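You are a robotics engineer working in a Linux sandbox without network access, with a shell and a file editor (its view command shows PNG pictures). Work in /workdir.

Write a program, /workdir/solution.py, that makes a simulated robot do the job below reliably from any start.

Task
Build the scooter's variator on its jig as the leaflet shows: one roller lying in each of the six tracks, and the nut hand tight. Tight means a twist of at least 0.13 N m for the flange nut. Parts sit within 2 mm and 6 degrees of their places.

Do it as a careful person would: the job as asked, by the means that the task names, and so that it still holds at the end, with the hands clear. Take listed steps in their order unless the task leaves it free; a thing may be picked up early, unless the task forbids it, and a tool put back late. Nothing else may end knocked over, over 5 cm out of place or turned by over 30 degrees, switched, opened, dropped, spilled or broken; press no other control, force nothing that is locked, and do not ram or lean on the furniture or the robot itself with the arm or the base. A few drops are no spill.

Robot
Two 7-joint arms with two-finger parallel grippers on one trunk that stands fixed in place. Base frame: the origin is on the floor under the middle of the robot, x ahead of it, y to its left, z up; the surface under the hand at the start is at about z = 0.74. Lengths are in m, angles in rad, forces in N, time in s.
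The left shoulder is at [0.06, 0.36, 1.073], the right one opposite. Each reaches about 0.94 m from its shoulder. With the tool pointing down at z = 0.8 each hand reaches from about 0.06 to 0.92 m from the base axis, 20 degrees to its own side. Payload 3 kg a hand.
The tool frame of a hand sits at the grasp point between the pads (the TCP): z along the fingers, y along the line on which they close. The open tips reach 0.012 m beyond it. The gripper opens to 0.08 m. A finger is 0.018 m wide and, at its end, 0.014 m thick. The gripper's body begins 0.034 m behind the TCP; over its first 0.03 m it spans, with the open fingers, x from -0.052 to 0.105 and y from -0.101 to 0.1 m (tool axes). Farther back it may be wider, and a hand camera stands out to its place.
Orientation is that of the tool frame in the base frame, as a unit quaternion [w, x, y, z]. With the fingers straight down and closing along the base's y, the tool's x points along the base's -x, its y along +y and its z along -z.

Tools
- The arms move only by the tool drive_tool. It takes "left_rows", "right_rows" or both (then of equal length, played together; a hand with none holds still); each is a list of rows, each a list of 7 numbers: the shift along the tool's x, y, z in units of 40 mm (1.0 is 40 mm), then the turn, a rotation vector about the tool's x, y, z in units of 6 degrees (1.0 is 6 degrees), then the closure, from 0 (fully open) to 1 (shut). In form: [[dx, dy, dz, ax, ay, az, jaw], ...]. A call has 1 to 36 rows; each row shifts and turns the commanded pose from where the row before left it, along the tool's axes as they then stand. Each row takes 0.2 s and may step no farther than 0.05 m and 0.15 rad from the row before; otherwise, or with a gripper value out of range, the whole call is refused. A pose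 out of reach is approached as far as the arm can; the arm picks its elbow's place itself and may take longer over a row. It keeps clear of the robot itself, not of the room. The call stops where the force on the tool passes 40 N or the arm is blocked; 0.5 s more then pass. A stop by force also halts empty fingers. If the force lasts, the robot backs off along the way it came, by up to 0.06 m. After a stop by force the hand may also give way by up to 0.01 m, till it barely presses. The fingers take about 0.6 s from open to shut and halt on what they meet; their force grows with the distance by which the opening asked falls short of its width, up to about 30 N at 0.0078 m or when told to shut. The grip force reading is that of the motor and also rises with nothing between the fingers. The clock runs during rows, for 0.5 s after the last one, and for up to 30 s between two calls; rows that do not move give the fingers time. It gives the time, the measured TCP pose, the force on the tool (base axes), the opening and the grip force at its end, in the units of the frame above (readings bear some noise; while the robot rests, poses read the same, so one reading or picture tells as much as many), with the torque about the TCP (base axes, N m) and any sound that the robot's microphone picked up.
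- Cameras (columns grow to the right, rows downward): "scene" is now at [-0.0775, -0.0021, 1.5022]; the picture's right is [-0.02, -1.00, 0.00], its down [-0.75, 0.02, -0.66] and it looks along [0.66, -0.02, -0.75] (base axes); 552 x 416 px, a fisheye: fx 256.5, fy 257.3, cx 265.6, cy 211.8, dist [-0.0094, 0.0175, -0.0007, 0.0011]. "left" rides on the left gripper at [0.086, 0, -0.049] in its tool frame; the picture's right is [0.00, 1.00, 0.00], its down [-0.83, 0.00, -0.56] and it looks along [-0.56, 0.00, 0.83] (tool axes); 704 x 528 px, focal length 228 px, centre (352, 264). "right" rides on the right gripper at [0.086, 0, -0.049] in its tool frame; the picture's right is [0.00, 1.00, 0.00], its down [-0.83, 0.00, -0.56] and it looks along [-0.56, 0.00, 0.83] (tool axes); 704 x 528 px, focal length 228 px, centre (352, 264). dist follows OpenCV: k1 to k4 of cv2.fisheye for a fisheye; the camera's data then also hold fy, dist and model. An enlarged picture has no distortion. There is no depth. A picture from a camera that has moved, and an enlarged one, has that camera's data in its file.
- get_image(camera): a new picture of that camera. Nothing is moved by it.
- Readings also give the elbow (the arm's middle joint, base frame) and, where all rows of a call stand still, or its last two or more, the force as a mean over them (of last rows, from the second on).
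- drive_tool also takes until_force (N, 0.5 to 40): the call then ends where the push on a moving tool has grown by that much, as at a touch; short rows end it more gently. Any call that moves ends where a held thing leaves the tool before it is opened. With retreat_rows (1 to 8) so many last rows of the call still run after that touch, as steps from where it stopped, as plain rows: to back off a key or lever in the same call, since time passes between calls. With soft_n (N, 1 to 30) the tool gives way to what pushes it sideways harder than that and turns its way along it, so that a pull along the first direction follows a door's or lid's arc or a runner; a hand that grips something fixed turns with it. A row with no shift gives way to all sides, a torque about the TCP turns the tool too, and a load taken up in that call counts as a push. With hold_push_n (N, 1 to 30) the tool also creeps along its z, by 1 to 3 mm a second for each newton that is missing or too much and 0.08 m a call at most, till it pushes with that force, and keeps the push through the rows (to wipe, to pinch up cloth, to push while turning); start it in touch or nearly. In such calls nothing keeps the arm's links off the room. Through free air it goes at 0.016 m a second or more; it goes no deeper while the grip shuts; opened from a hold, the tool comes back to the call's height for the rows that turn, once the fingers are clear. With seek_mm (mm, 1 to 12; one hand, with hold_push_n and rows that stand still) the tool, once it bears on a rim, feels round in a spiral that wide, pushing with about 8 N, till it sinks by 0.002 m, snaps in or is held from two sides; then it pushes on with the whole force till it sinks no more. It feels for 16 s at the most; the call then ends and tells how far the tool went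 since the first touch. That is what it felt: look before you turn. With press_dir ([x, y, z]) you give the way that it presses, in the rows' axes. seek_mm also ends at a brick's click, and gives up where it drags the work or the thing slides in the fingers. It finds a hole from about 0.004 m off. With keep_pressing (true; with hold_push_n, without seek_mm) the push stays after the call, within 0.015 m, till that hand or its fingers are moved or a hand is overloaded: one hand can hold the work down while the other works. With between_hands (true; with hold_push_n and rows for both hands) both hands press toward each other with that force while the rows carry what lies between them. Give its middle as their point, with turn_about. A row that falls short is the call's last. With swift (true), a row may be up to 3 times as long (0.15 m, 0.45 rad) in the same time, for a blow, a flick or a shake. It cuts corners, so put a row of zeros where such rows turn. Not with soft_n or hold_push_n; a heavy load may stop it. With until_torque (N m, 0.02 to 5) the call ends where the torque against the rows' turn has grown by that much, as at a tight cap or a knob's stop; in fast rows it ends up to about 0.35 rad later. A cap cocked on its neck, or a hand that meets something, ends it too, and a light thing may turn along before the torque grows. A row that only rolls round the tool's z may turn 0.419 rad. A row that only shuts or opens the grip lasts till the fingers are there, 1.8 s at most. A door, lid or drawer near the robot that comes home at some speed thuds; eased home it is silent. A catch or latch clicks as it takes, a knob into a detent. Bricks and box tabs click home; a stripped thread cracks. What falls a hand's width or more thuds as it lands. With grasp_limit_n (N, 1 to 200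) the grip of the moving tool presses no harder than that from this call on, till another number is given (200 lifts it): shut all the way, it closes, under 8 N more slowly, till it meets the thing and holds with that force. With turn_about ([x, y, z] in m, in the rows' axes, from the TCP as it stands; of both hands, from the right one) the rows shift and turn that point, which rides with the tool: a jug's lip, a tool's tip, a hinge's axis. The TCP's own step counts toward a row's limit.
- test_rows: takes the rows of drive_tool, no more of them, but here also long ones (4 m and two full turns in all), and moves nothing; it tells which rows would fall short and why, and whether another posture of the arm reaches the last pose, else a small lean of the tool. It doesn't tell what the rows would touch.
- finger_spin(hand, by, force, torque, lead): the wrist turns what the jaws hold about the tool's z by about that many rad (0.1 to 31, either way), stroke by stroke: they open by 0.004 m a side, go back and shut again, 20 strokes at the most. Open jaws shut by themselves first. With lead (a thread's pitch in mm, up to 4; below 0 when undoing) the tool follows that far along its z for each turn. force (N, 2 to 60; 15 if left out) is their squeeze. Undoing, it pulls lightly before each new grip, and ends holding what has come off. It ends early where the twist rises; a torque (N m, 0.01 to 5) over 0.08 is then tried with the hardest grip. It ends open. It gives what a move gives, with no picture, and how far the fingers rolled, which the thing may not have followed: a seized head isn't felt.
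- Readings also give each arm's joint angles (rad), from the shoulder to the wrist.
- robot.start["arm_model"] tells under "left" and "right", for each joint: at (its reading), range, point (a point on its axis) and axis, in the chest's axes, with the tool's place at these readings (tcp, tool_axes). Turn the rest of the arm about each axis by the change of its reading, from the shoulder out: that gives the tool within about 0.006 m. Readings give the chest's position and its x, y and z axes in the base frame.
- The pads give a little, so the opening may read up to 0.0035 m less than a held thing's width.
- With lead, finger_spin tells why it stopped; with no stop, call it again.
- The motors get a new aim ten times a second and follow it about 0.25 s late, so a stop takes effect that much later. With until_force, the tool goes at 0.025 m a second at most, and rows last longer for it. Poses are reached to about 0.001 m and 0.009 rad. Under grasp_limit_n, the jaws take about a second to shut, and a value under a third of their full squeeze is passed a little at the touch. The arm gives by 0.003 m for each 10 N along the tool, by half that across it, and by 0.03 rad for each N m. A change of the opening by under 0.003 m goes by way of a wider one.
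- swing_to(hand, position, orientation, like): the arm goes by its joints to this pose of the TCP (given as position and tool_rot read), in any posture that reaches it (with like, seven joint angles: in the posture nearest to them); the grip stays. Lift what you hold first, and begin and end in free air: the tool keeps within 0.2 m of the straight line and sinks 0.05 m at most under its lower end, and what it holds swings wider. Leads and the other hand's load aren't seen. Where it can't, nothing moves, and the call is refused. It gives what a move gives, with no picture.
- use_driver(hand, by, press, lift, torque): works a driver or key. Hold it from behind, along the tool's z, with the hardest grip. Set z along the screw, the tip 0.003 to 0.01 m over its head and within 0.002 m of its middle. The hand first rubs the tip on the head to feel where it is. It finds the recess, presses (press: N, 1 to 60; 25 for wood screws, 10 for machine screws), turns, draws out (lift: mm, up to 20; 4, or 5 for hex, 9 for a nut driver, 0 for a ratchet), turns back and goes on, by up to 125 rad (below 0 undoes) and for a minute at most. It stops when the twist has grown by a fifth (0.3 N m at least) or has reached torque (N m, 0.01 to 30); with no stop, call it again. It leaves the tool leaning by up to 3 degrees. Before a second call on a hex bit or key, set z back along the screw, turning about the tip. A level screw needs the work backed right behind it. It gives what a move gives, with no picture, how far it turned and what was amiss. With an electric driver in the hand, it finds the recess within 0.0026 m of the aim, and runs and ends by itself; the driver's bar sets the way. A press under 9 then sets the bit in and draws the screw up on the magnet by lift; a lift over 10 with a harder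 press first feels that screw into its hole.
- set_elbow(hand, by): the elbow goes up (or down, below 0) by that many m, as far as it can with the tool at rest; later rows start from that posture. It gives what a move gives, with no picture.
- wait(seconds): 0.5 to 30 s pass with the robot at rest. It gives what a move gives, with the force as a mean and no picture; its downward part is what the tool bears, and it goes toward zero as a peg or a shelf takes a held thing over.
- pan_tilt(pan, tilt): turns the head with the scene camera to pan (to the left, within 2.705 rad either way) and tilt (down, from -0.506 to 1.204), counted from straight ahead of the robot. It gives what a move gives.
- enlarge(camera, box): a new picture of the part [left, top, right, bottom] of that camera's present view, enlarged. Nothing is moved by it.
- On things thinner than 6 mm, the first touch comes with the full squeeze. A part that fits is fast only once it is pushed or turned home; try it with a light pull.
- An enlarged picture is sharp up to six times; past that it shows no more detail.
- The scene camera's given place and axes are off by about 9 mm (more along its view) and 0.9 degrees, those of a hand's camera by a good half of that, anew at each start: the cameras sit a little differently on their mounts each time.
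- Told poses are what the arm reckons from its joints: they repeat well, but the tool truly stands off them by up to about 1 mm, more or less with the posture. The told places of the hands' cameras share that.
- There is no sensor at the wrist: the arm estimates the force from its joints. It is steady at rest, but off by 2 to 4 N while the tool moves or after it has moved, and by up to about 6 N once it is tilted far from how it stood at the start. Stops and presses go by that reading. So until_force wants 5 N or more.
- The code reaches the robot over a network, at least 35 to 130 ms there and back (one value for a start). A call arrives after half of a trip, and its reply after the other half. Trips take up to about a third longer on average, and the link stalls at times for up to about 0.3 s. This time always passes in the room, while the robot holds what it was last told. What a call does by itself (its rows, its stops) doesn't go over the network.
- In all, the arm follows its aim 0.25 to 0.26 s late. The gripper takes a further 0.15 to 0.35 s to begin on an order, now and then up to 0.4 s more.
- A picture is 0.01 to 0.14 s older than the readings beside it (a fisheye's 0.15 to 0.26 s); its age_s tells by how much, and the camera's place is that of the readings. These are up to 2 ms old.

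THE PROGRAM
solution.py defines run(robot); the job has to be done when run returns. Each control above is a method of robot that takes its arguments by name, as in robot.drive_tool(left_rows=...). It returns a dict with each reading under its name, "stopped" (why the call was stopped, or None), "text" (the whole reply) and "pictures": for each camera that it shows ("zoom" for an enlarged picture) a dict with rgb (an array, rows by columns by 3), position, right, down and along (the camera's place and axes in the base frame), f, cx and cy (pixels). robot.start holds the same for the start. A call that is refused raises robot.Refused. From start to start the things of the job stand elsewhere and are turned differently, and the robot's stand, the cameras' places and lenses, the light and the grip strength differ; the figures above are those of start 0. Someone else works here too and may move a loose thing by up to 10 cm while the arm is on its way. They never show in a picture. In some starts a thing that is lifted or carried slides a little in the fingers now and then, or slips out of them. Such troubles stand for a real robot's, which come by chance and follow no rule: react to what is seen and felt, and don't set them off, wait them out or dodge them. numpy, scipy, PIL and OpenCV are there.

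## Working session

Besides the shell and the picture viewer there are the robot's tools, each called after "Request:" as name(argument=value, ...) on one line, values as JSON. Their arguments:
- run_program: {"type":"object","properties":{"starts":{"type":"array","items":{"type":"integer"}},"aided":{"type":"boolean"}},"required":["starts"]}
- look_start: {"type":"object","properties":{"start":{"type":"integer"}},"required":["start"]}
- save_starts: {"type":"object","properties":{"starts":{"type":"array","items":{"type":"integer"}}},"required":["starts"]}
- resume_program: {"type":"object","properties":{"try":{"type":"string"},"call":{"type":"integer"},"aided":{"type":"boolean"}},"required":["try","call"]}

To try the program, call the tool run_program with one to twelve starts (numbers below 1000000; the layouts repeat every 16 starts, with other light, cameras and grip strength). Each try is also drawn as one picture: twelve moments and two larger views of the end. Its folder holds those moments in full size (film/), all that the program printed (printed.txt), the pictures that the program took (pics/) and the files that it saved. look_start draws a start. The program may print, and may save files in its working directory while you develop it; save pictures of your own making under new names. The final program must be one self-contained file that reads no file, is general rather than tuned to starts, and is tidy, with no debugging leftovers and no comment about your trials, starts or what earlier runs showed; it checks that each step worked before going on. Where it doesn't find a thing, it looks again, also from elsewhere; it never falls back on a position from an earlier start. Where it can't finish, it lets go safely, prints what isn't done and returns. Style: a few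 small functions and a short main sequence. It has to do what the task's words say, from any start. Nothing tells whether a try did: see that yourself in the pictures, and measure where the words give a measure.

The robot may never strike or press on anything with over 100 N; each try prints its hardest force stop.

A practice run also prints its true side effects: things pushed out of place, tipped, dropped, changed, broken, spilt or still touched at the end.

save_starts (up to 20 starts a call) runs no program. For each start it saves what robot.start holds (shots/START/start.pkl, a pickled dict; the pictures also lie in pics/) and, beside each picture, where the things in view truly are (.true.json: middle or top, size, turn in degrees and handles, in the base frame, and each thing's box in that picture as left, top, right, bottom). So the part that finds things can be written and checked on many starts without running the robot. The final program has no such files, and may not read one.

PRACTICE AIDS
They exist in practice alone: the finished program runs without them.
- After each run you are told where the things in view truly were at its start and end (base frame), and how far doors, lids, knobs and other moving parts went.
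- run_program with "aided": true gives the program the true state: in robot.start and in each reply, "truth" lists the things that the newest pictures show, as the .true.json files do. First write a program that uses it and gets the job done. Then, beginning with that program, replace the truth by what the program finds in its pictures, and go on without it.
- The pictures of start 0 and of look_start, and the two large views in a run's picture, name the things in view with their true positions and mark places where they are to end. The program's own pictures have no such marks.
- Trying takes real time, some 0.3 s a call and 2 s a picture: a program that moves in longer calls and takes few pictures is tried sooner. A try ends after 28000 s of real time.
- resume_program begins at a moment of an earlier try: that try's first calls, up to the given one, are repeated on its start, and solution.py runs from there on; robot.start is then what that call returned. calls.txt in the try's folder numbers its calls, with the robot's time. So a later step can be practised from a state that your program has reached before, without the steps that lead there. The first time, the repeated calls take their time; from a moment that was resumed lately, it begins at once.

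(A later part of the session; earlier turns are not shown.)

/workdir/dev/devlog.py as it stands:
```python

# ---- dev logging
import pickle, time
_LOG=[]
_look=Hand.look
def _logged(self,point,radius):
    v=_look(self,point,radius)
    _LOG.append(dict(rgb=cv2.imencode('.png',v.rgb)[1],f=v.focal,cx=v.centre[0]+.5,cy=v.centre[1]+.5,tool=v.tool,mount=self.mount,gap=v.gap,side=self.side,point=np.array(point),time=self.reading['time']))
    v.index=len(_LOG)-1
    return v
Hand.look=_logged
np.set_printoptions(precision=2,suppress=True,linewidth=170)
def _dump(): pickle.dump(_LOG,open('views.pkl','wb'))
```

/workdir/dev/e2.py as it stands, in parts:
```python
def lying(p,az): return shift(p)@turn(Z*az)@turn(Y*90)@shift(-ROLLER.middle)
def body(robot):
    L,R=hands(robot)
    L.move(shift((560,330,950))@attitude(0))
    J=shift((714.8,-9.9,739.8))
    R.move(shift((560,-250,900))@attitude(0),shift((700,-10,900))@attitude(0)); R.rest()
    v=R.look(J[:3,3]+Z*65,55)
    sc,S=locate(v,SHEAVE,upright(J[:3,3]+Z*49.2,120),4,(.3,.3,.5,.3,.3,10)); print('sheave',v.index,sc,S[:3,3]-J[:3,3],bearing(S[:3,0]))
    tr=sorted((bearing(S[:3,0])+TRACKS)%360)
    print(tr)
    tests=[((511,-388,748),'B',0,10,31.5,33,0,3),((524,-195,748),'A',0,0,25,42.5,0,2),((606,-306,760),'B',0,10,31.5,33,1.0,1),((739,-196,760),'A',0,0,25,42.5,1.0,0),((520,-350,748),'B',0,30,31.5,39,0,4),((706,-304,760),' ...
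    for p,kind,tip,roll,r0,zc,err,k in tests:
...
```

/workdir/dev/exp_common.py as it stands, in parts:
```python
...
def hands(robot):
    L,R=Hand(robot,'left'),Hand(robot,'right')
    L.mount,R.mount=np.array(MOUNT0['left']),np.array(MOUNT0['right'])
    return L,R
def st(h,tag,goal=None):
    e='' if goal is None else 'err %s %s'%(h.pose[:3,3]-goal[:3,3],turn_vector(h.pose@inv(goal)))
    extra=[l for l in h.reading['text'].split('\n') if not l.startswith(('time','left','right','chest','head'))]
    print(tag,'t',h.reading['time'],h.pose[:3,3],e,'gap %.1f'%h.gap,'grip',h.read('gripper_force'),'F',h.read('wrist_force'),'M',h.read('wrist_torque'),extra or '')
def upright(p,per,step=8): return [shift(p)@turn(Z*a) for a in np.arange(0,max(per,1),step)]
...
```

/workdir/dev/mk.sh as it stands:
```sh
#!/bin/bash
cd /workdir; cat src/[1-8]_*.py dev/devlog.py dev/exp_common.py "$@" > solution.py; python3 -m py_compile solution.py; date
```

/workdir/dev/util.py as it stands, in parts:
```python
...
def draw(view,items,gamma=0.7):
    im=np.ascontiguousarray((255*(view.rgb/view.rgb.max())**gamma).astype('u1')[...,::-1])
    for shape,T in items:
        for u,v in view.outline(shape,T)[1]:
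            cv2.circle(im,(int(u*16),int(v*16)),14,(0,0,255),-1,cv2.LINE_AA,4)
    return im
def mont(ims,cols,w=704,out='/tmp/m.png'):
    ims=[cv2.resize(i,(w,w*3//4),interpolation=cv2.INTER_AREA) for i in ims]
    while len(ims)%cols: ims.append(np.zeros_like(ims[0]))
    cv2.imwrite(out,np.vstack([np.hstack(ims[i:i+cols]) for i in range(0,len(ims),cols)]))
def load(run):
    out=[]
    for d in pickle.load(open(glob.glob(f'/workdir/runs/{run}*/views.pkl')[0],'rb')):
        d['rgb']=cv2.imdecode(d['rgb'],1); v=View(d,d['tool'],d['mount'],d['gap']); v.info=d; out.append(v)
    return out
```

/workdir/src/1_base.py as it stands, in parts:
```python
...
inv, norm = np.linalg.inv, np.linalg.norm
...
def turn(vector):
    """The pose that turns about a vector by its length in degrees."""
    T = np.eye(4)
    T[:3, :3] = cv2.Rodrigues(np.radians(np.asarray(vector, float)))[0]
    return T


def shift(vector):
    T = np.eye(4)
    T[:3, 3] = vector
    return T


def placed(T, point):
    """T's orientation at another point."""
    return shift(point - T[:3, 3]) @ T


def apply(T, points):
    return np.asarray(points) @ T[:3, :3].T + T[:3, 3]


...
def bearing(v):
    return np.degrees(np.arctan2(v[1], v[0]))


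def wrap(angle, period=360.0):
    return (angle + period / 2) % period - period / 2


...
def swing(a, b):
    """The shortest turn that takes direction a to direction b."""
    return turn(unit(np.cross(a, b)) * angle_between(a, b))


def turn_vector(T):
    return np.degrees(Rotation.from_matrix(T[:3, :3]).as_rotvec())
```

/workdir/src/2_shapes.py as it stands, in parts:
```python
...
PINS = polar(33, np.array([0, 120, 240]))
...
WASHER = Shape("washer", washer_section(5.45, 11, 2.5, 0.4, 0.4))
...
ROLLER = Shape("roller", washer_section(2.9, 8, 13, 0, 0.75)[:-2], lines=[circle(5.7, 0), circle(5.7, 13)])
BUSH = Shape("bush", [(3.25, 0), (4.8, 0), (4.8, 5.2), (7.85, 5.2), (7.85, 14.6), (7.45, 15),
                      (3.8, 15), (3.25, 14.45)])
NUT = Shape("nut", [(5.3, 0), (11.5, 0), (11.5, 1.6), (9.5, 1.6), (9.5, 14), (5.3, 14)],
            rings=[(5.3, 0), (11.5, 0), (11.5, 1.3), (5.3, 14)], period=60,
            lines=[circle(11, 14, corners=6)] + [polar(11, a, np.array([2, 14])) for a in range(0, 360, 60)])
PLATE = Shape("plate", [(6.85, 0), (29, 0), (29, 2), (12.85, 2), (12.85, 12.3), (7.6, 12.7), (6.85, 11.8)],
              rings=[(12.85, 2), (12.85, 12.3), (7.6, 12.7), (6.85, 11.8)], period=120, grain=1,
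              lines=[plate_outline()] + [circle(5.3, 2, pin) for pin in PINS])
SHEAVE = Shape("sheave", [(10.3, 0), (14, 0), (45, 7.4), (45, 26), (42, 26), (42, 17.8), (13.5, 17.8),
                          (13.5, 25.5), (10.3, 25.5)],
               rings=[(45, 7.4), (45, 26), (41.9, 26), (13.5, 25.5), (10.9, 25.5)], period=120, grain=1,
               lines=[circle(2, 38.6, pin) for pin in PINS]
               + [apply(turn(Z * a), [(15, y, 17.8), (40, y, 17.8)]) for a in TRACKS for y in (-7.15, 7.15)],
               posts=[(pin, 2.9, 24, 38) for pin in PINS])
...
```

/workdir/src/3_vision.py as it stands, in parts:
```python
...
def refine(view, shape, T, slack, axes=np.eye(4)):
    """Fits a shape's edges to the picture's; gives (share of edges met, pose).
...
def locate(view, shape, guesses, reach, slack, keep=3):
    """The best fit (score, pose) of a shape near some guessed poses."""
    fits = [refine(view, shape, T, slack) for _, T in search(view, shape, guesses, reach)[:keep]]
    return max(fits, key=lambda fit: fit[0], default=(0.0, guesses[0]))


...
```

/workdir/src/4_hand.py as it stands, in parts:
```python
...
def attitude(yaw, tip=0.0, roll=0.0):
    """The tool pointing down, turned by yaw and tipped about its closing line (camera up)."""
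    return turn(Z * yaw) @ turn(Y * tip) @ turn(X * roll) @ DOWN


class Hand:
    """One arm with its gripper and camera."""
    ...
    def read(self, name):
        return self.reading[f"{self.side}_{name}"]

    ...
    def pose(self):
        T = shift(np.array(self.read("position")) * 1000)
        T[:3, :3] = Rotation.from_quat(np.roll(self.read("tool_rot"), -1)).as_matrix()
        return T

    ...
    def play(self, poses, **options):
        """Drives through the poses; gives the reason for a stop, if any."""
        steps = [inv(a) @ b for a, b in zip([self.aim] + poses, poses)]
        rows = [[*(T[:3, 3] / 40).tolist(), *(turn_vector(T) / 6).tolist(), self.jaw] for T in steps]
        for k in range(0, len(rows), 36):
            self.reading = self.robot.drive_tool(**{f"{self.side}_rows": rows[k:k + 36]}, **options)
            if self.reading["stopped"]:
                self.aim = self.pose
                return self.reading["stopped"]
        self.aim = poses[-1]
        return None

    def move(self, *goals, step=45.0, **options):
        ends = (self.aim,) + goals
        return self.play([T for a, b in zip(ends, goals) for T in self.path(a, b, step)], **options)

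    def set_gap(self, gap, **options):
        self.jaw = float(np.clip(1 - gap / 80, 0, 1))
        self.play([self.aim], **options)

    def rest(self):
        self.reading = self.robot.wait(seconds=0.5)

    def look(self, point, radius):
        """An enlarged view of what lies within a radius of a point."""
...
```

```bash
cd /workdir && python3 - <<'E'
s=open('src/4_hand.py').read()
s=s.replace('''        self.aim = poses[-1]
''','''        self.aim = poses[-1]
        if norm(steps[-1][:3, 3]) > 1.5 and "hold_push_n" not in options:
            miss = inv(self.aim) @ self.pose
            self.aim = self.aim @ shift(0.3 * miss[:3, 3]) @ turn(0.3 * turn_vector(miss))
''')
s=s.replace('''    def set_gap(self''','''    def settle(self, goal, within, axes=np.eye(3)[:2]):
        """Comes in anew, always from the same side, till the tool is close enough along some axes."""
        for _ in range(8):
            miss = self.pose[:3, 3] - goal[:3, 3]
            if norm(axes @ miss) < within:
                return
            self.aim = placed(self.aim, self.aim[:3, 3] + 0.7 * (self.pose - self.aim)[:3, 3])
            self.play([shift((-1.5, 1.5, 2)) @ goal] * 2 + [goal] * 3)

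    def set_gap(self''')
open('src/4_hand.py','w').write(s)
s=open('dev/exp_common.py').read()
s+='''
def lying(p,az): return shift(p)@turn(Z*az)@turn(Y*90)@shift(-ROLLER.middle)
_settle=Hand.settle
def _s(self,goal,within,axes=np.eye(3)[:2]):
    log=[axes@(self.pose-goal)[:3,3]]; p=self.play
    def play(*a,**k):
        r=p(*a,**k); log.append(axes@(self.pose-goal)[:3,3]); return r
    self.play=play; _settle(self,goal,within,axes); del self.play
    print('   settle',*log)
Hand.settle=_s
'''
open('dev/exp_common.py','w').write(s)
E
cat > dev/e4.py <<'E'
def pick(h,shape,p,gz,w,yawf):
    p=np.array(p,float); h.jaw=0.2
    h.move(placed(h.aim,h.aim[:3,3]*[1,1,0]+[0,0,900]),shift(p+[25,0,110])@attitude(0)); h.rest()
    v=h.look(p+shape.middle,shape.radius*1.3+15)
    sc,T=locate(v,shape,upright(p,shape.period),8,(5,5,1,.3,.3,10)); print(shape.name,v.index,round(sc,2),T[:3,3],bearing(T[:3,0]))
    G=shift(T[:3,3]+Z*(gz+12))@attitude(yawf(bearing(T[:3,0])))
    h.jaw=1-(w+7)/80
    h.move(shift(Z*25)@G); h.move(G,step=5,until_force=8); st(h,'at',G)
    held=inv(h.pose)@T
    h.set_gap(0); st(h,'shut',G)
    h.move(shift(Z*20)@G,step=8); h.move(shift(Z*(890-G[2,3]))@G,step=30); h.rest()
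    return refit(h,shape,held)
def refit(h,shape,held):
    v=h.look(apply(h.pose@held,shape.middle),shape.radius*1.3+5)
    sc,T=locate(v,shape,[v.tool@held],4,(2,2,2,3,3,3)); H=inv(v.tool)@T
    print(' held',v.index,round(sc,2),held[:3,3],H[:3,3],turn_vector(H@inv(held)))
    return H
def survey(h,J,items):
    h.jaw=0; h.move(shift(Z*50)@h.aim,step=20); h.move(shift((735,-10,905))@attitude(0)); h.rest()
    v=h.look(J[:3,3]+Z*80,55); out=[]
    for shape,T,sl in items:
        sc,T=locate(v,shape,[T],2,sl); print(' seated',shape.name,v.index,round(sc,2),T[:3,3]-J[:3,3],round(bearing(T[:3,0]),2)); out.append(T)
    return out
def body(robot):
    L,R=hands(robot)
    JL=shift((714.45,-9.5,739.2)); JR=shift((714.8,-9.9,739.8))
    S,=survey(L,JL,[(SHEAVE,JL@shift(Z*49.2)@turn(Z*60),(.3,.3,.3,.3,.3,3))]); S=inv(JL)@S
    H=pick(L,PLATE,(661,195,763.5),4,26,lambda a:wrap(a,60))
    yaw=bearing((L.pose@H)[:3,0]); yaw=yaw-wrap(yaw-bearing(S[:3,0]),120)
    goal=JL@shift(Z*110)@turn(Z*yaw)
    L.move(goal@inv(H),step=30); L.rest(); H=refit(L,PLATE,H); G=goal@inv(H)
    L.move(G); L.settle(G,0.3)
    G=shift(Z*(78-110))@G; L.move(G,step=3,until_force=8); st(L,'down',G)
    L.look(JL[:3,3]+Z*80,55); L.set_gap(31); st(L,'open',G)
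    P,S2=survey(L,JL,[(PLATE,JL@shift(Z*77)@turn(Z*yaw),(.3,.3,1,.3,.3,3)),(SHEAVE,JL@S,(.3,.3,.3,.3,.3,3))])
    L.move(shift((560,330,950))@attitude(0))
    R.move(shift((560,-250,900))@attitude(0))
    for k,p in enumerate([(564,-299,752),(671,-122,740),(551,-96,740)]):
        H=pick(R,BUSH,p,7,16,lambda a:90 if k<2 else 0)
        pin=apply(JR@S,PINS[k]); a=bearing(pin-JR[:3,3])
        yaw=wrap(a-30,180)+30
        A=attitude(yaw); A=swing((A@H)[:3,2],Z)@A
        G=placed(A,pin+Z*42-A[:3,:3]@H[:3,3])
        R.move(shift(Z*(890-G[2,3]))@G,step=30); R.move(G,step=10); R.rest(); H=refit(R,BUSH,H)
        G=placed(A,pin+Z*42-A[:3,:3]@H[:3,3]); R.move(G); R.settle(G,0.3)
        R.look(pin+Z*38,30)
        G=shift(Z*(25-42))@G; R.move(G,step=2,until_force=8); st(R,'down',G)
        R.look(pin+Z*33,30); R.set_gap(21); st(R,'open',G); R.look(pin+Z*33,30)
        survey(R,JR,[(BUSH,shift(pin+Z*24.6),(.3,.3,3,.3,.3,0)),(PLATE,JR@inv(JL)@P,(.3,.3,1,.3,.3,3))])
    R.move(shift((560,-330,950))@attitude(0))
    H=pick(L,WASHER,(563,224,762),-3,22,lambda a:0)
    goal=JL@shift(Z*108)@turn(Z*bearing((L.pose@H)[:3,0]))
    L.move(goal@inv(H),step=30); L.rest(); H=refit(L,WASHER,H); G=goal@inv(H); L.move(G); L.settle(G,0.3)
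    G=shift(Z*(94-108))@G; L.move(G,step=2,until_force=8); st(L,'down',G); L.set_gap(28)
    survey(L,JL,[(WASHER,JL@shift(Z*89.7),(.3,.3,3,.3,.3,0))])
    H=pick(L,NUT,(579,63,740),3,19,lambda a:wrap(a,60))
    goal=JL@shift(Z*108)@turn(Z*bearing((L.pose@H)[:3,0]))
    L.move(goal@inv(H),step=30); L.rest(); H=refit(L,NUT,H); G=goal@inv(H); L.move(G); L.settle(G,0.3)
    L.look(JL[:3,3]+Z*105,30)
    G=shift(Z*(98-108))@G; L.move(G,step=1,until_force=6); st(L,'down',G); print('nut z',(L.pose@H)[:3,3]-JL[:3,3])
    L.look(JL[:3,3]+Z*105,30)
E
dev/mk.sh dev/e4.py
```

```text
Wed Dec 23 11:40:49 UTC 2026
```

Request:
resume_program(try="006_start0", call=97)

```text
start 0: the program ran to its end; ended at 326 s after 151 calls; force stops 0; side effects: va nut is still touched; picture: runs/010_start0/film.png
truly, at the start (base frame, m): dark shim middle [0.554, 0.353, 0.763], turned -86.0 degrees; steel sleeve middle [0.658, 0.434, 0.754], turned 30.0 degrees; sliding sheave middle [0.656, 0.33, 0.771], turned -86.0 degrees; ramp plate middle [0.661, 0.195, 0.77], turned -86.0 degrees; bright washer middle [0.563, 0.224, 0.763], turned -86.0 degrees; roller weight middle [0.511, -0.388, 0.748], turned 154.0 degrees; roller weight middle [0.524, -0.195, 0.748], turned -29.0 degrees; roller weight middle [0.606, -0.306, 0.76], turned 102.0 degrees; roller weight middle [0.739, -0.196, 0.76], turned 149.0 degrees; roller weight middle [0.52, -0.35, 0.748], turned 170.0 degrees; roller weight middle [0.706, -0.304, 0.76], turned 156.0 degrees; guide bush middle [0.564, -0.299, 0.759], turned 157.0 degrees; guide bush middle [0.671, -0.122, 0.747], turned -77.0 degrees; guide bush middle [0.551, -0.096, 0.747], turned 28.0 degrees; flange nut middle [0.614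, 0.061, 0.747], turned -14.0 degrees; roller board middle [0.64, -0.285, 0.749], turned -90.0 degrees
truly, at the end (base frame, m): steel sleeve middle [0.715, -0.01, 0.803], turned 30.0 degrees; sliding sheave middle [0.715, -0.011, 0.808], turned -89.0 degrees; ramp plate middle [0.711, -0.01, 0.823], turned -87.0 degrees; bright washer middle [0.715, -0.01, 0.831], turned -86.0 degrees; roller weight middle [0.511, -0.388, 0.748], turned 154.0 degrees; roller weight middle [0.524, -0.195, 0.748], turned -29.0 degrees; roller weight middle [0.606, -0.306, 0.76], turned 102.0 degrees; roller weight middle [0.739, -0.196, 0.76], turned 149.0 degrees; roller weight middle [0.52, -0.35, 0.748], turned 170.0 degrees; roller weight middle [0.706, -0.304, 0.76], turned 156.0 degrees; guide bush middle [0.731, 0.018, 0.826], turned 112.0 degrees; guide bush middle [0.682, -0.011, 0.822], turned -164.0 degrees; guide bush middle [0.732, -0.039, 0.826], turned 147.0 degrees; flange nut middle [0.715, -0.01, 0.846], turned -20.0 degrees; variator jig middle [0.715, -0.01, 0.792], turned -90.0 degrees; roller board middle [0.64, -0.285, 0.749], turned -90.0 degrees
, -0.07, -0.14] 
open t 239.7 [679.2 -10.8 833.8] err [-0.64 -0.06 -0.2 ] [ 0.22  0.04 -0.07] gap 21.3 grip 0.1 F [0.6, 0.0, 0.8] M [0.05, 0.12, -0.14] 
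 seated bush 19 0.49 [-31.16  -1.38  75.35] 0.0
 seated plate 19 0.54 [ 0.26 -0.21 76.8 ] 62.46
bush 20 0.67 [550.9  -96.23 739.68] 0.6614706082641332
at t 250.1 [550.7 -95.7 758.2] err [-0.2   0.53 -0.48] [-0.11  0.11  0.11] gap 22.6 grip 0.0 F [0.4, 0.4, 2.3] M [-0.04, -0.03, -0.01] 
shut t 251.1 [550.7 -95.7 758.2] err [-0.2   0.53 -0.48] [-0.11  0.11  0.11] gap 14.1 grip 29.7 F [0.4, 0.5, 2.2] M [-0.16, -0.01, 0.01] 
 held 21 0.67 [-0.24 -0.49 18.52] [-1.29  0.08 19.12] [-0.01  0.33  0.05]
 held 22 0.61 [-1.29  0.08 19.12] [-1.35  0.08 19.14] [ 0.09 -0.09  0.03]
   settle [-0.36 -0.23] [0.24 0.27] [-0.06  0.07]
down t 269.4 [732.3 -39.4 834.9] err [0.24 0.77 1.83] [ 0.16 -0.19  0.1 ] gap 14.1 grip 30.0 F [-0.9, 0.7, 5.8] M [0.04, 0.06, 0.13] 
open t 270.7 [732.5 -40.5 832.5] err [ 0.44 -0.33 -0.57] [ 0.16 -0.19  0.1 ] gap 21.0 grip 0.1 F [0.5, -0.9, 1.5] M [0.16, -0.01, -0.05] 
 seated bush 26 0.18 [ 15.27 -28.35  73.66] 0.0
 seated plate 26 0.5 [ 0.13  0.21 76.42] 63.52
washer 27 0.66 [562.03 223.98 761.24] 0.2685640638079682
at t 287.2 [562.1 224.3 769.2] err [ 0.07  0.32 -1.04] [ 0.    0.   -0.23] gap 28.6 grip 0.0 F [-1.6, -0.4, 1.0] M [0.1, -0.23, 0.17] 
shut t 288.4 [562.1 224.3 769.2] err [ 0.07  0.32 -1.04] [ 0.    0.   -0.23] gap 21.0 grip 30.0 F [-1.4, -0.1, 1.0] M [0.06, -0.21, 0.15] 
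 held 28 0.8 [ 0.06 -0.32  7.96] [-0.21  0.09  7.7 ] [-1.82  0.26 -0.14]
 held 29 0.81 [-0.21  0.09  7.7 ] [-0.05  0.08  7.61] [ 0.01  0.07 -0.29]
   settle [0.05 0.94] [0.25 0.04]
down t 301.6 [714.5  -9.1 841.2] err [0.15 0.24 0.39] [-0.14  0.02 -0.06] gap 21.0 grip 29.7 F [-0.6, 0.5, 0.7] M [0.0, -0.04, 0.08] 
 seated washer 30 0.49 [ 0.03 -0.08 89.09] -0.0
nut 31 0.72 [578.24  63.56 739.16] 10.437050643082161
at t 312.1 [578.4  64.3 754.5] err [0.16 0.74 0.34] [0.09 0.24 0.  ] gap 25.8 grip 0.1 F [-1.1, 0.0, 1.2] M [0.08, -0.23, 0.19] 
shut t 313.2 [578.4  64.4 754.4] err [0.16 0.84 0.24] [0.09 0.24 0.  ] gap 18.6 grip 30.3 F [-0.9, 0.0, 1.2] M [0.08, -0.21, 0.18] 
 held 32 0.78 [ 0.23 -0.73 15.34] [-1.05  0.1  15.94] [-0.07 -0.15 -0.18]
 held 33 0.7 [-1.05  0.1  15.94] [-1.08  0.12 15.98] [-0.07  0.01 -0.58]
   settle [ 0.28 -0.43] [-0.12  0.07]
down t 326.3 [713.3  -9.7 853.4] err [-0.22  0.07  0.21] [-0.27 -0.2   0.01] gap 18.6 grip 29.7 F [1.7, -1.5, 1.0] M [0.11, -0.14, 0.1] 
nut z [-0.16 -0.   98.22]
```

```bash
cd /workdir && cat runs/010_start0/printed.txt | cut -c1-260; cat > /tmp/a.py <<'E'
exec(open('/workdir/dev/util.py').read())
V=load('010'); print(len(V))
mont([draw(v,[]) for v in V[:36]],6,330)
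E
python3 /tmp/a.py
```

```text
 seated sheave 0 0.83 [-0.1  -0.55 49.18] 60.26
plate 1 0.7 [664.53 195.78 762.56] 63.62087934087675
at t 145.2 [664.3 196.2 778. ] err [-0.23  0.42 -0.56] [0.22 0.24 0.05] gap 32.8 grip 0.0 F [-3.7, 1.5, 6.4] M [-0.15, -0.06, 0.11] 
shut t 146.4 [664.4 196.2 778.1] err [-0.13  0.42 -0.46] [0.23 0.12 0.05] gap 25.3 grip 30.1 F [-0.7, 1.2, 0.8] M [-0.13, -0.06, 0.13] 
 held 2 0.6 [-0.26 -0.5  15.44] [-0.54  0.01 15.2 ] [ 0.01 -0.01 -0.09]
 held 3 0.62 [-0.54  0.01 15.2 ] [-0.45  0.04 15.14] [-0.06  0.08 -0.19]
   settle [-0.11  0.48] [-0.11  0.38] [-0.21 -0.82] [-0.11  0.18]
down t 162.6 [714.6  -9.7 832.3] err [ 0.59 -0.12 -0.04] [-0.06  0.3   0.2 ] gap 25.1 grip 30.1 F [-0.3, 0.2, -0.7] M [0.06, -0.08, 0.09] 
open t 164.2 [714.6  -9.6 832.4] err [ 0.59 -0.02  0.06] [-0.06  0.3   0.31] gap 31.0 grip 0.1 F [-0.2, 0.2, 0.4] M [0.03, -0.07, 0.04] 
 seated plate 5 0.65 [-0.03  0.13 76.19] 63.88
 seated sheave 5 0.51 [-0.11 -0.4  49.14] 60.59
bush 6 0.66 [ 563.91 -298.77  751.53] 0.9734644171863097
at t 181.4 [ 564.1 -298.5  770.1] err [ 0.19  0.27 -0.43] [ 0.16  0.16 -0.16] gap 23.2 grip 0.1 F [-0.5, -0.5, 1.4] M [0.16, 0.01, -0.06] 
shut t 182.6 [ 563.7 -298.6  770.3] err [-0.21  0.17 -0.23] [-0.24 -0.08  0.16] gap 13.9 grip 29.6 F [-0.5, 0.3, 1.4] M [-0.06, 0.02, -0.07] 
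 held 7 0.73 [ 0.33  0.14 18.57] [-1.    0.13 18.33] [-0.56 -0.2  -0.02]
 held 8 0.68 [-1.    0.13 18.33] [-0.98  0.1  18.3 ] [ 0.12 -0.06  0.06]
   settle [-0.36  0.32] [ 0.54 -0.58] [-0.06  0.32] [-0.26  0.02]
down t 201.3 [731.6  18.4 841.9] err [1.04 1.02 9.59] [ 0.04 -0.06  0.16] gap 13.9 grip 29.6 F [0.7, -1.0, 1.7] M [0.04, 0.08, 0.06] ["stopped in row 8 (right hand): the force on the tool changed by as much as was asked; the commanded pose now lies on the row'
open t 202.7 [730.6  17.4 842.4] err [ 0.04  0.02 10.09] [ 0.04 -0.06  0.16] gap 21.0 grip 0.0 F [0.9, -0.3, 1.0] M [0.04, 0.07, -0.05] 
 seated bush 12 0.33 [18.83 28.89 72.98] 0.0
 seated plate 12 0.6 [ 0.14 -0.42 76.29] 63.0
bush 13 0.71 [ 671.3  -122.18  739.68] 1.2840375994182456
at t 216.8 [ 671.  -122.8  759.1] err [-0.3  -0.62  0.42] [-0.16  0.   -0.32] gap 22.6 grip 0.1 F [-0.7, 0.5, 2.3] M [-0.11, -0.09, -0.01] 
shut t 218.0 [ 670.9 -122.8  759. ] err [-0.4  -0.62  0.32] [-0.16  0.   -0.32] gap 14.2 grip 29.7 F [-0.9, 0.5, 2.0] M [-0.06, -0.09, -0.04] 
 held 14 0.64 [-0.68 -0.3  19.42] [-1.94 -0.04 20.04] [ 0.32  0.09 -0.03]
 held 15 0.6 [-1.94 -0.04 20.04] [-1.89 -0.02 20.02] [-0.14  0.06 -0.1 ]
   settle [-0.74 -0.16] [0.76 0.24] [-0.54 -0.06] [ 0.56 -0.16] [-0.24  0.14]
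down t 238.4 [680.5 -10.9 835.8] err [ 0.66 -0.16  1.8 ] [ 0.22  0.04 -0.07] gap 14.2 grip 29.8 F [1.8, -0.3, 5.2] M [0.08, -0.07, -0.14] 
open t 239.7 [679.2 -10.8 833.8] err [-0.64 -0.06 -0.2 ] [ 0.22  0.04 -0.07] gap 21.3 grip 0.1 F [0.6, 0.0, 0.8] M [0.05, 0.12, -0.14] 
 seated bush 19 0.49 [-31.16  -1.38  75.35] 0.0
 seated plate 19 0.54 [ 0.26 -0.21 76.8 ] 62.46
bush 20 0.67 [550.9  -96.23 739.68] 0.6614706082641332
at t 250.1 [550.7 -95.7 758.2] err [-0.2   0.53 -0.48] [-0.11  0.11  0.11] gap 22.6 grip 0.0 F [0.4, 0.4, 2.3] M [-0.04, -0.03, -0.01] 
shut t 251.1 [550.7 -95.7 758.2] err [-0.2   0.53 -0.48] [-0.11  0.11  0.11] gap 14.1 grip 29.7 F [0.4, 0.5, 2.2] M [-0.16, -0.01, 0.01] 
 held 21 0.67 [-0.24 -0.49 18.52] [-1.29  0.08 19.12] [-0.01  0.33  0.05]
 held 22 0.61 [-1.29  0.08 19.12] [-1.35  0.08 19.14] [ 0.09 -0.09  0.03]
   settle [-0.36 -0.23] [0.24 0.27] [-0.06  0.07]
down t 269.4 [732.3 -39.4 834.9] err [0.24 0.77 1.83] [ 0.16 -0.19  0.1 ] gap 14.1 grip 30.0 F [-0.9, 0.7, 5.8] M [0.04, 0.06, 0.13] 
open t 270.7 [732.5 -40.5 832.5] err [ 0.44 -0.33 -0.57] [ 0.16 -0.19  0.1 ] gap 21.0 grip 0.1 F [0.5, -0.9, 1.5] M [0.16, -0.01, -0.05] 
 seated bush 26 0.18 [ 15.27 -28.35  73.66] 0.0
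 seated plate 26 0.5 [ 0.13  0.21 76.42] 63.52
washer 27 0.66 [562.03 223.98 761.24] 0.2685640638079682
at t 287.2 [562.1 224.3 769.2] err [ 0.07  0.32 -1.04] [ 0.    0.   -0.23] gap 28.6 grip 0.0 F [-1.6, -0.4, 1.0] M [0.1, -0.23, 0.17] 
shut t 288.4 [562.1 224.3 769.2] err [ 0.07  0.32 -1.04] [ 0.    0.   -0.23] gap 21.0 grip 30.0 F [-1.4, -0.1, 1.0] M [0.06, -0.21, 0.15] 
 held 28 0.8 [ 0.06 -0.32  7.96] [-0.21  0.09  7.7 ] [-1.82  0.26 -0.14]
 held 29 0.81 [-0.21  0.09  7.7 ] [-0.05  0.08  7.61] [ 0.01  0.07 -0.29]
   settle [0.05 0.94] [0.25 0.04]
down t 301.6 [714.5  -9.1 841.2] err [0.15 0.24 0.39] [-0.14  0.02 -0.06] gap 21.0 grip 29.7 F [-0.6, 0.5, 0.7] M [0.0, -0.04, 0.08] 
 seated washer 30 0.49 [ 0.03 -0.08 89.09] -0.0
nut 31 0.72 [578.24  63.56 739.16] 10.437050643082161
at t 312.1 [578.4  64.3 754.5] err [0.16 0.74 0.34] [0.09 0.24 0.  ] gap 25.8 grip 0.1 F [-1.1, 0.0, 1.2] M [0.08, -0.23, 0.19] 
shut t 313.2 [578.4  64.4 754.4] err [0.16 0.84 0.24] [0.09 0.24 0.  ] gap 18.6 grip 30.3 F [-0.9, 0.0, 1.2] M [0.08, -0.21, 0.18] 
 held 32 0.78 [ 0.23 -0.73 15.34] [-1.05  0.1  15.94] [-0.07 -0.15 -0.18]
 held 33 0.7 [-1.05  0.1  15.94] [-1.08  0.12 15.98] [-0.07  0.01 -0.58]
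   settle [ 0.28 -0.43] [-0.12  0.07]
down t 326.3 [713.3  -9.7 853.4] err [-0.22  0.07  0.21] [-0.27 -0.2   0.01] gap 18.6 grip 29.7 F [1.7, -1.5, 1.0] M [0.11, -0.14, 0.1] 
nut z [-0.16 -0.   98.22]
36
```

View /tmp/m.png

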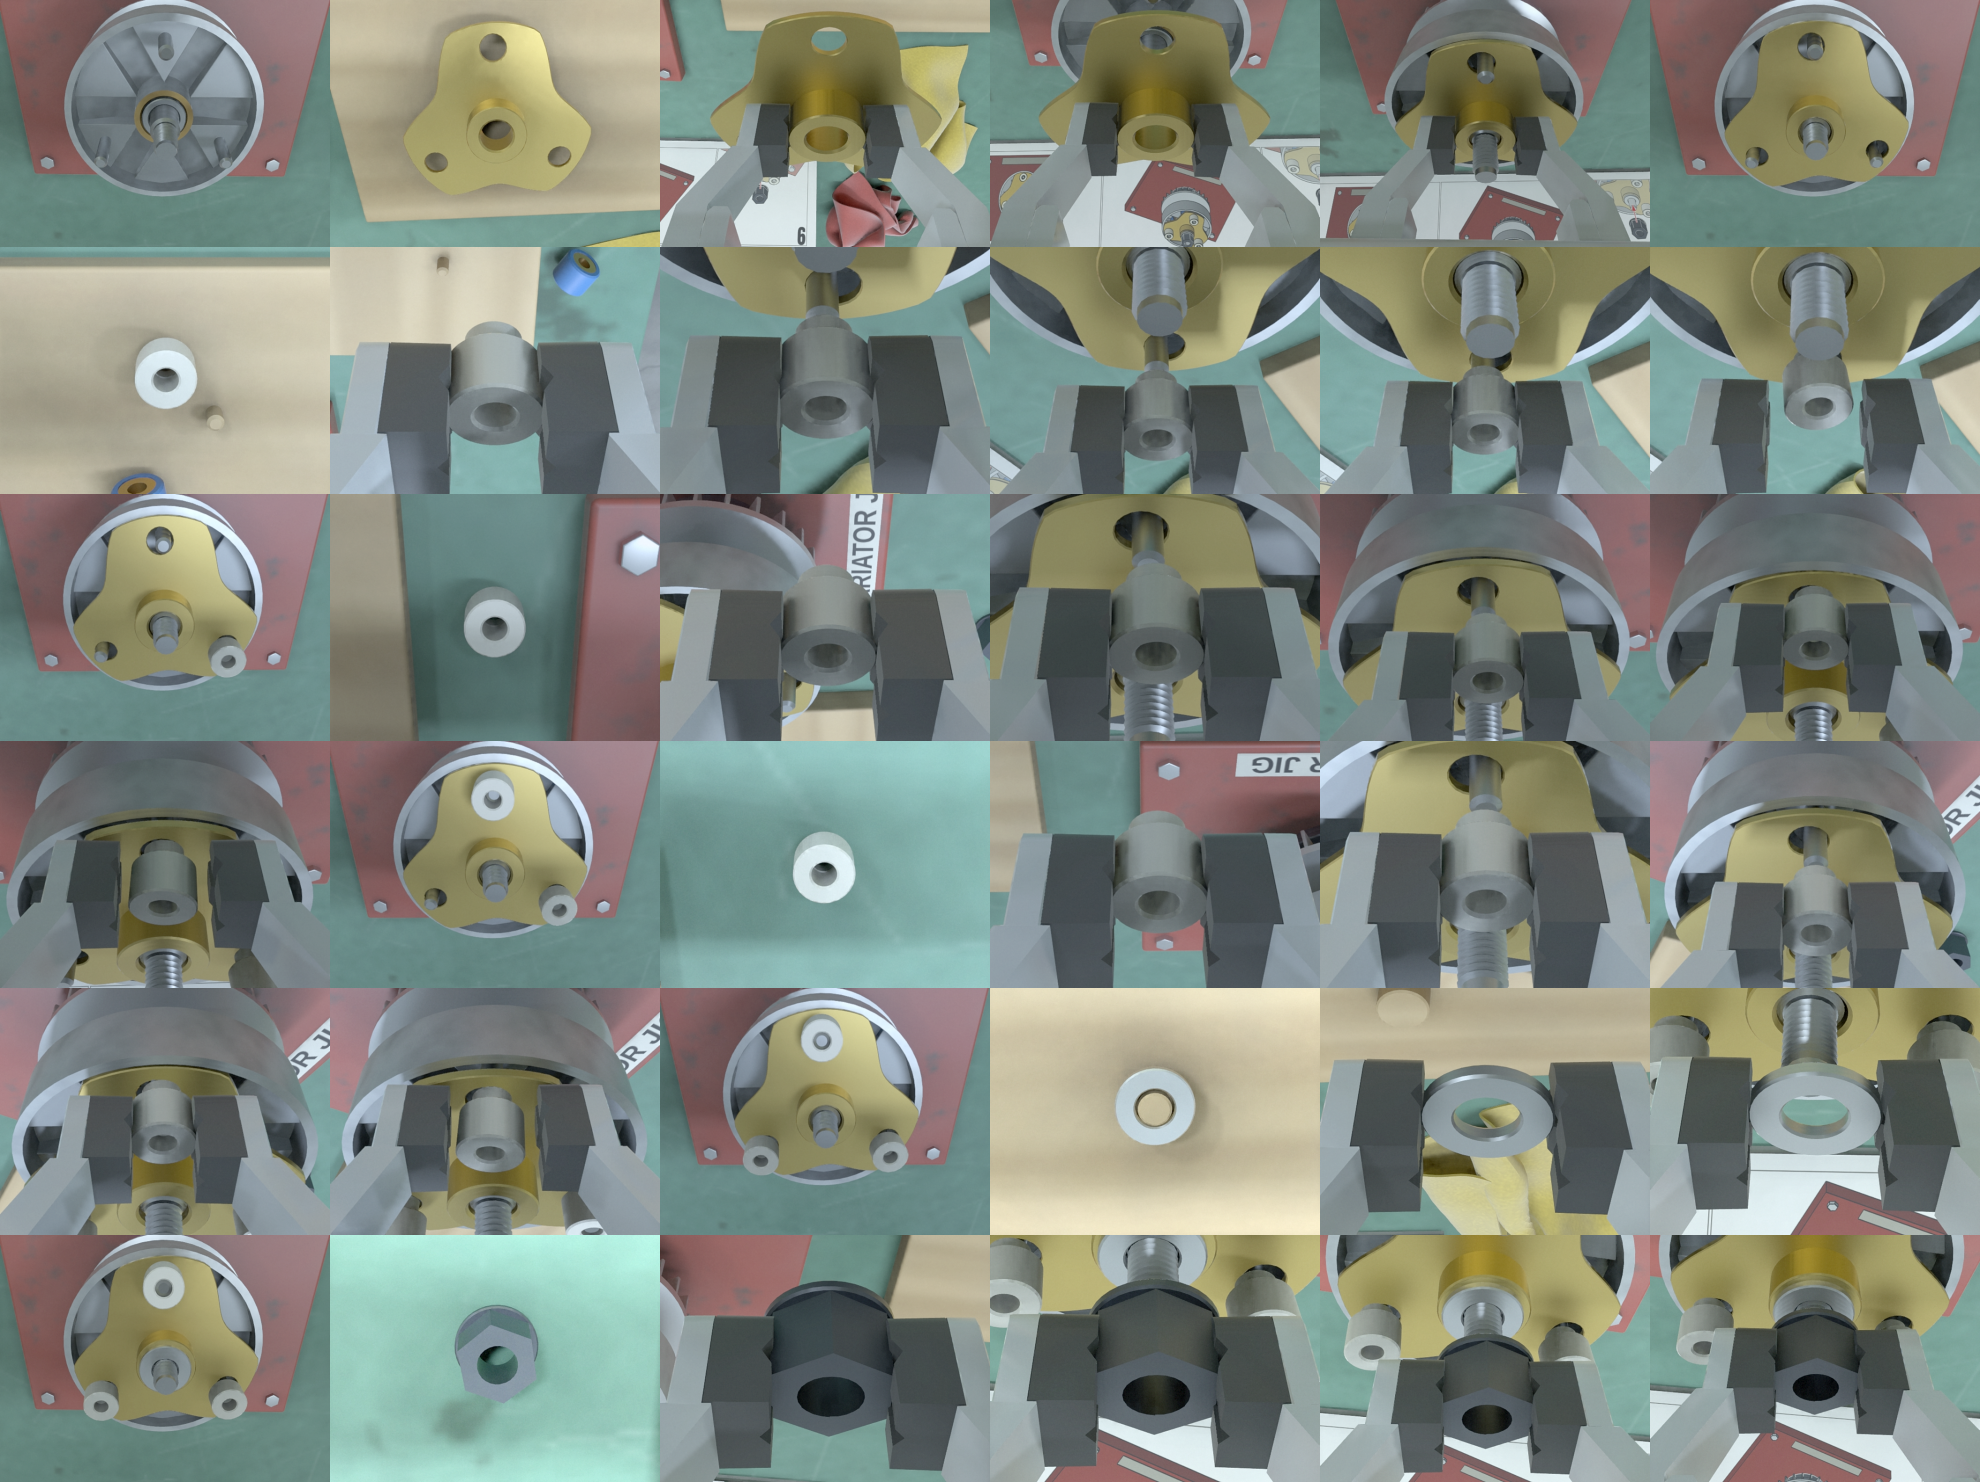

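```bash
cd /workdir && cat > /tmp/a.py <<'E'
exec(open('/workdir/dev/util.py').read())
V=load('010')
JL=shift((714.45,-9.5,739.2))
ims=[]
for i in (3,4):
    v=V[i]; print(bearing(-v.tool[:3,0]), v.tool[:3,3])
    sc,T=locate(v,PLATE,[shift(v.tool[:3,3]-Z*15.2)@turn(Z*a) for a in (58,60,62,64)],3,(2,2,2,3,3,3)); print(sc,T[:3,3]-JL[:3,3],bearing(T[:3,0]))
    sc,S=refine(v,SHEAVE,JL@shift(Z*49.2)@turn(Z*60),(.5,.5,.2,.2,.2,2)); print(sc,S[:3,3]-JL[:3,3],bearing(S[:3,0]))
    ims.append(draw(v,[(PLATE,T)]))
for i in (0,5): ims.append(draw(V[i],[]))
mont(ims,2,900)
E
python3 /tmp/a.py
```

```text
0.30697601530511726 [714.   -9.2 864.5]
0.6357317744199306 [ -0.05   0.32 110.22] 60.41136848048009
0.30984930124154475 [ 0.03 -0.4  49.  ] 60.27853457856986
0.28108964166739225 [714.6  -9.7 832.3]
0.5878667652855759 [ 0.4  -0.09 76.27] 63.824030055520836
0.5017756943666637 [ 0.26 -0.58 48.95] 60.603728608989705
```

View /tmp/m.png

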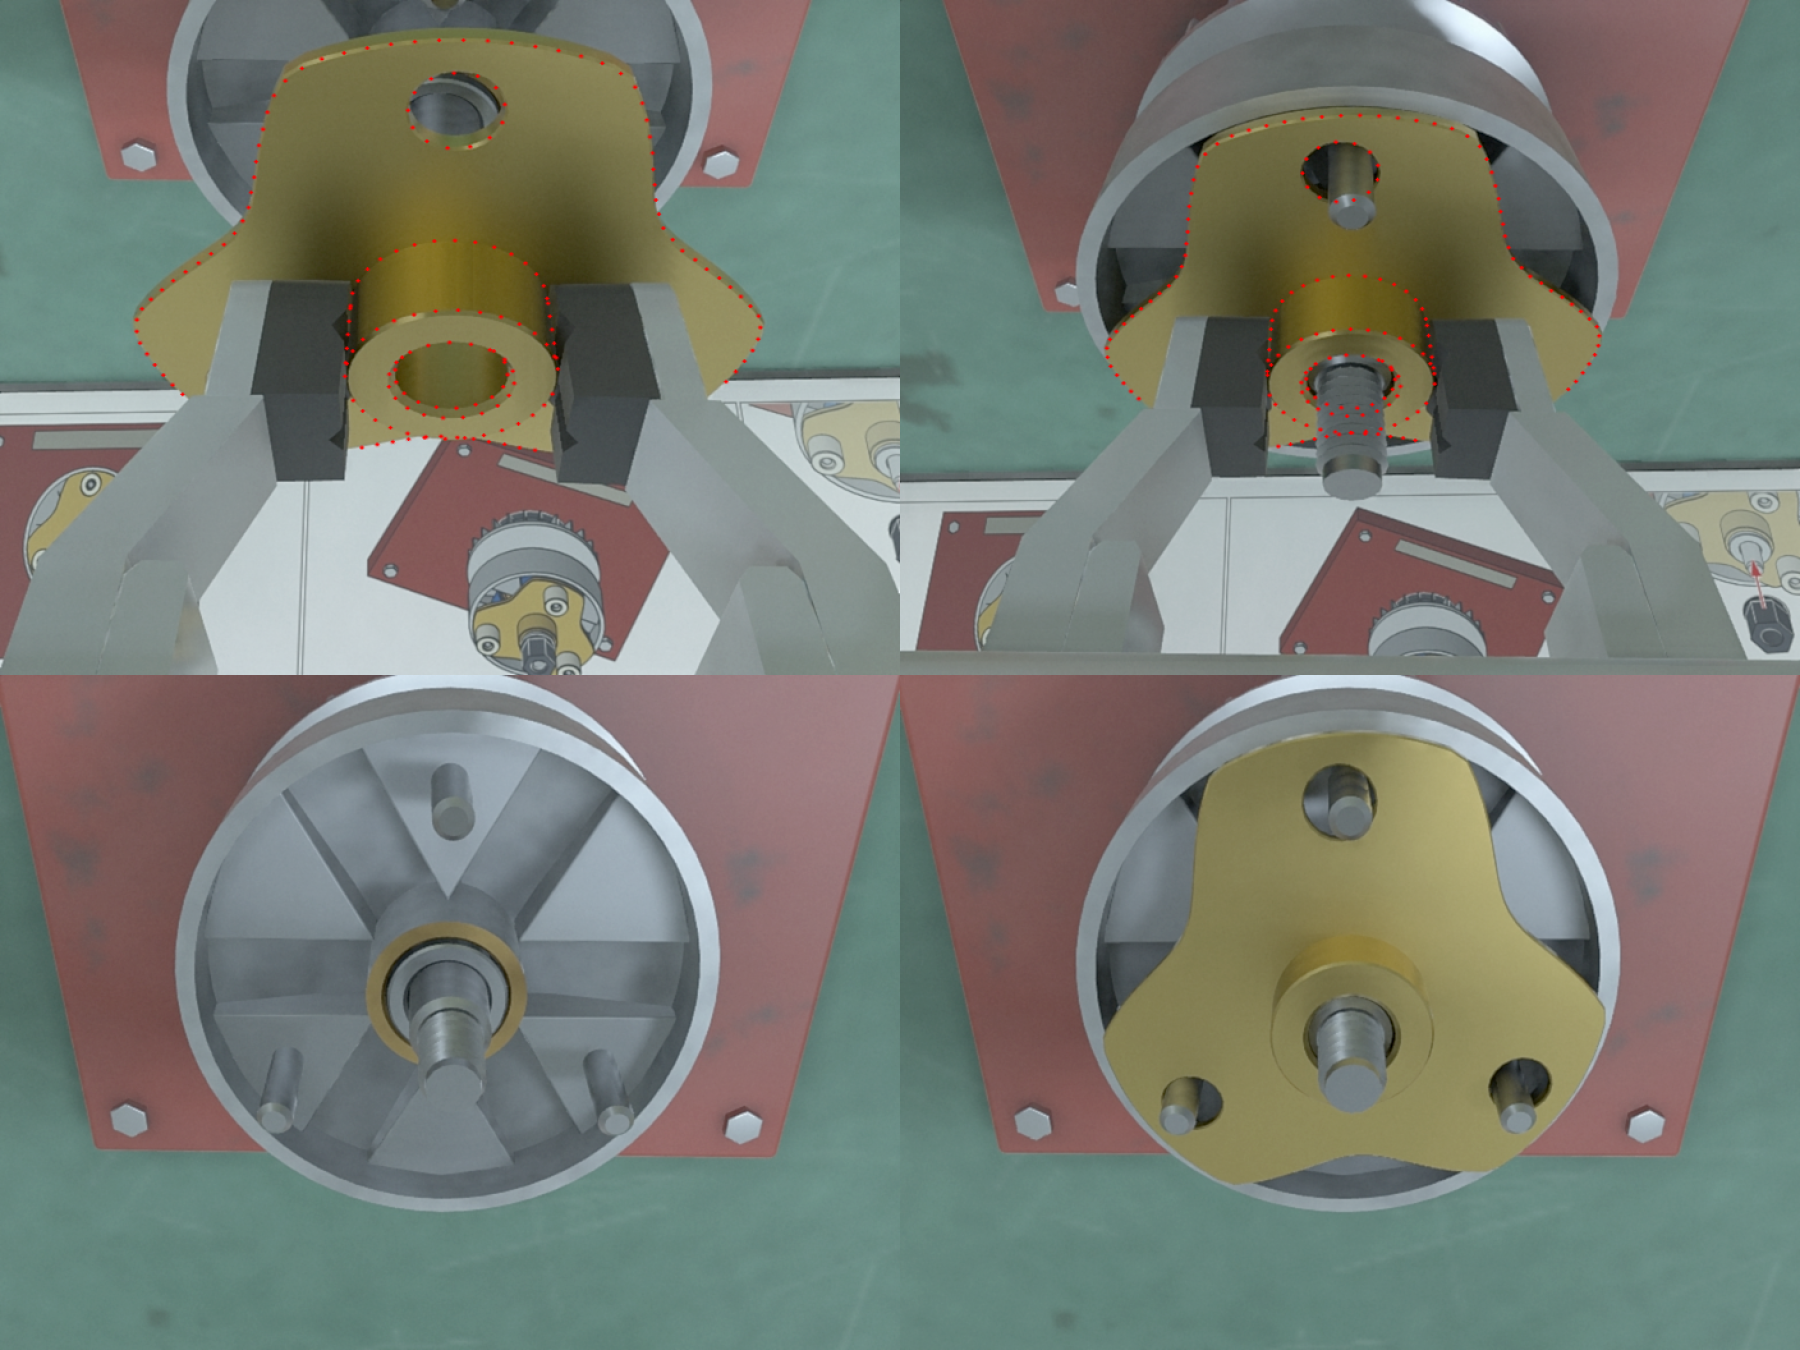

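```bash
cd /workdir && cat > /tmp/a.py <<'E'
exec(open('/workdir/dev/util.py').read())
V=load('010'); W=load('008')
ims=[]
for v,shape,h,yaw in ((V[7],BUSH,(0.33,0.1,18.57),0),(V[21],BUSH,(-.24,0,18.5),0),(V[32],NUT,(.23,0,15.3),0),(W[17],ROLLER,None,0)):
    if h is None: held=shift((0.3,0,8.56))@turn(X*90)@shift(-ROLLER.middle)
    else: held=shift(h)@turn(Y*180)
    sc,T=locate(v,shape,[v.tool@held],3,(2,2,2,3,3,3)); print(sc,(inv(v.tool)@T)[:3,3],held[:3,3])
    im=draw(v,[(shape,T)],0.55)
    ims.append(im[60:460,90:624])
mont(ims,2,950)
E
python3 /tmp/a.py
```

```text
0.7006027416281163 [-0.95  0.11 18.28] [ 0.33  0.1  18.57]
0.668864916248453 [-1.27  0.09 19.11] [-0.24  0.   18.5 ]
0.7816869062779822 [-1.    0.1  15.91] [ 0.23  0.   15.3 ]
0.6677306566569465 [-0.2   6.48  8.73] [0.3  6.5  8.56]
```

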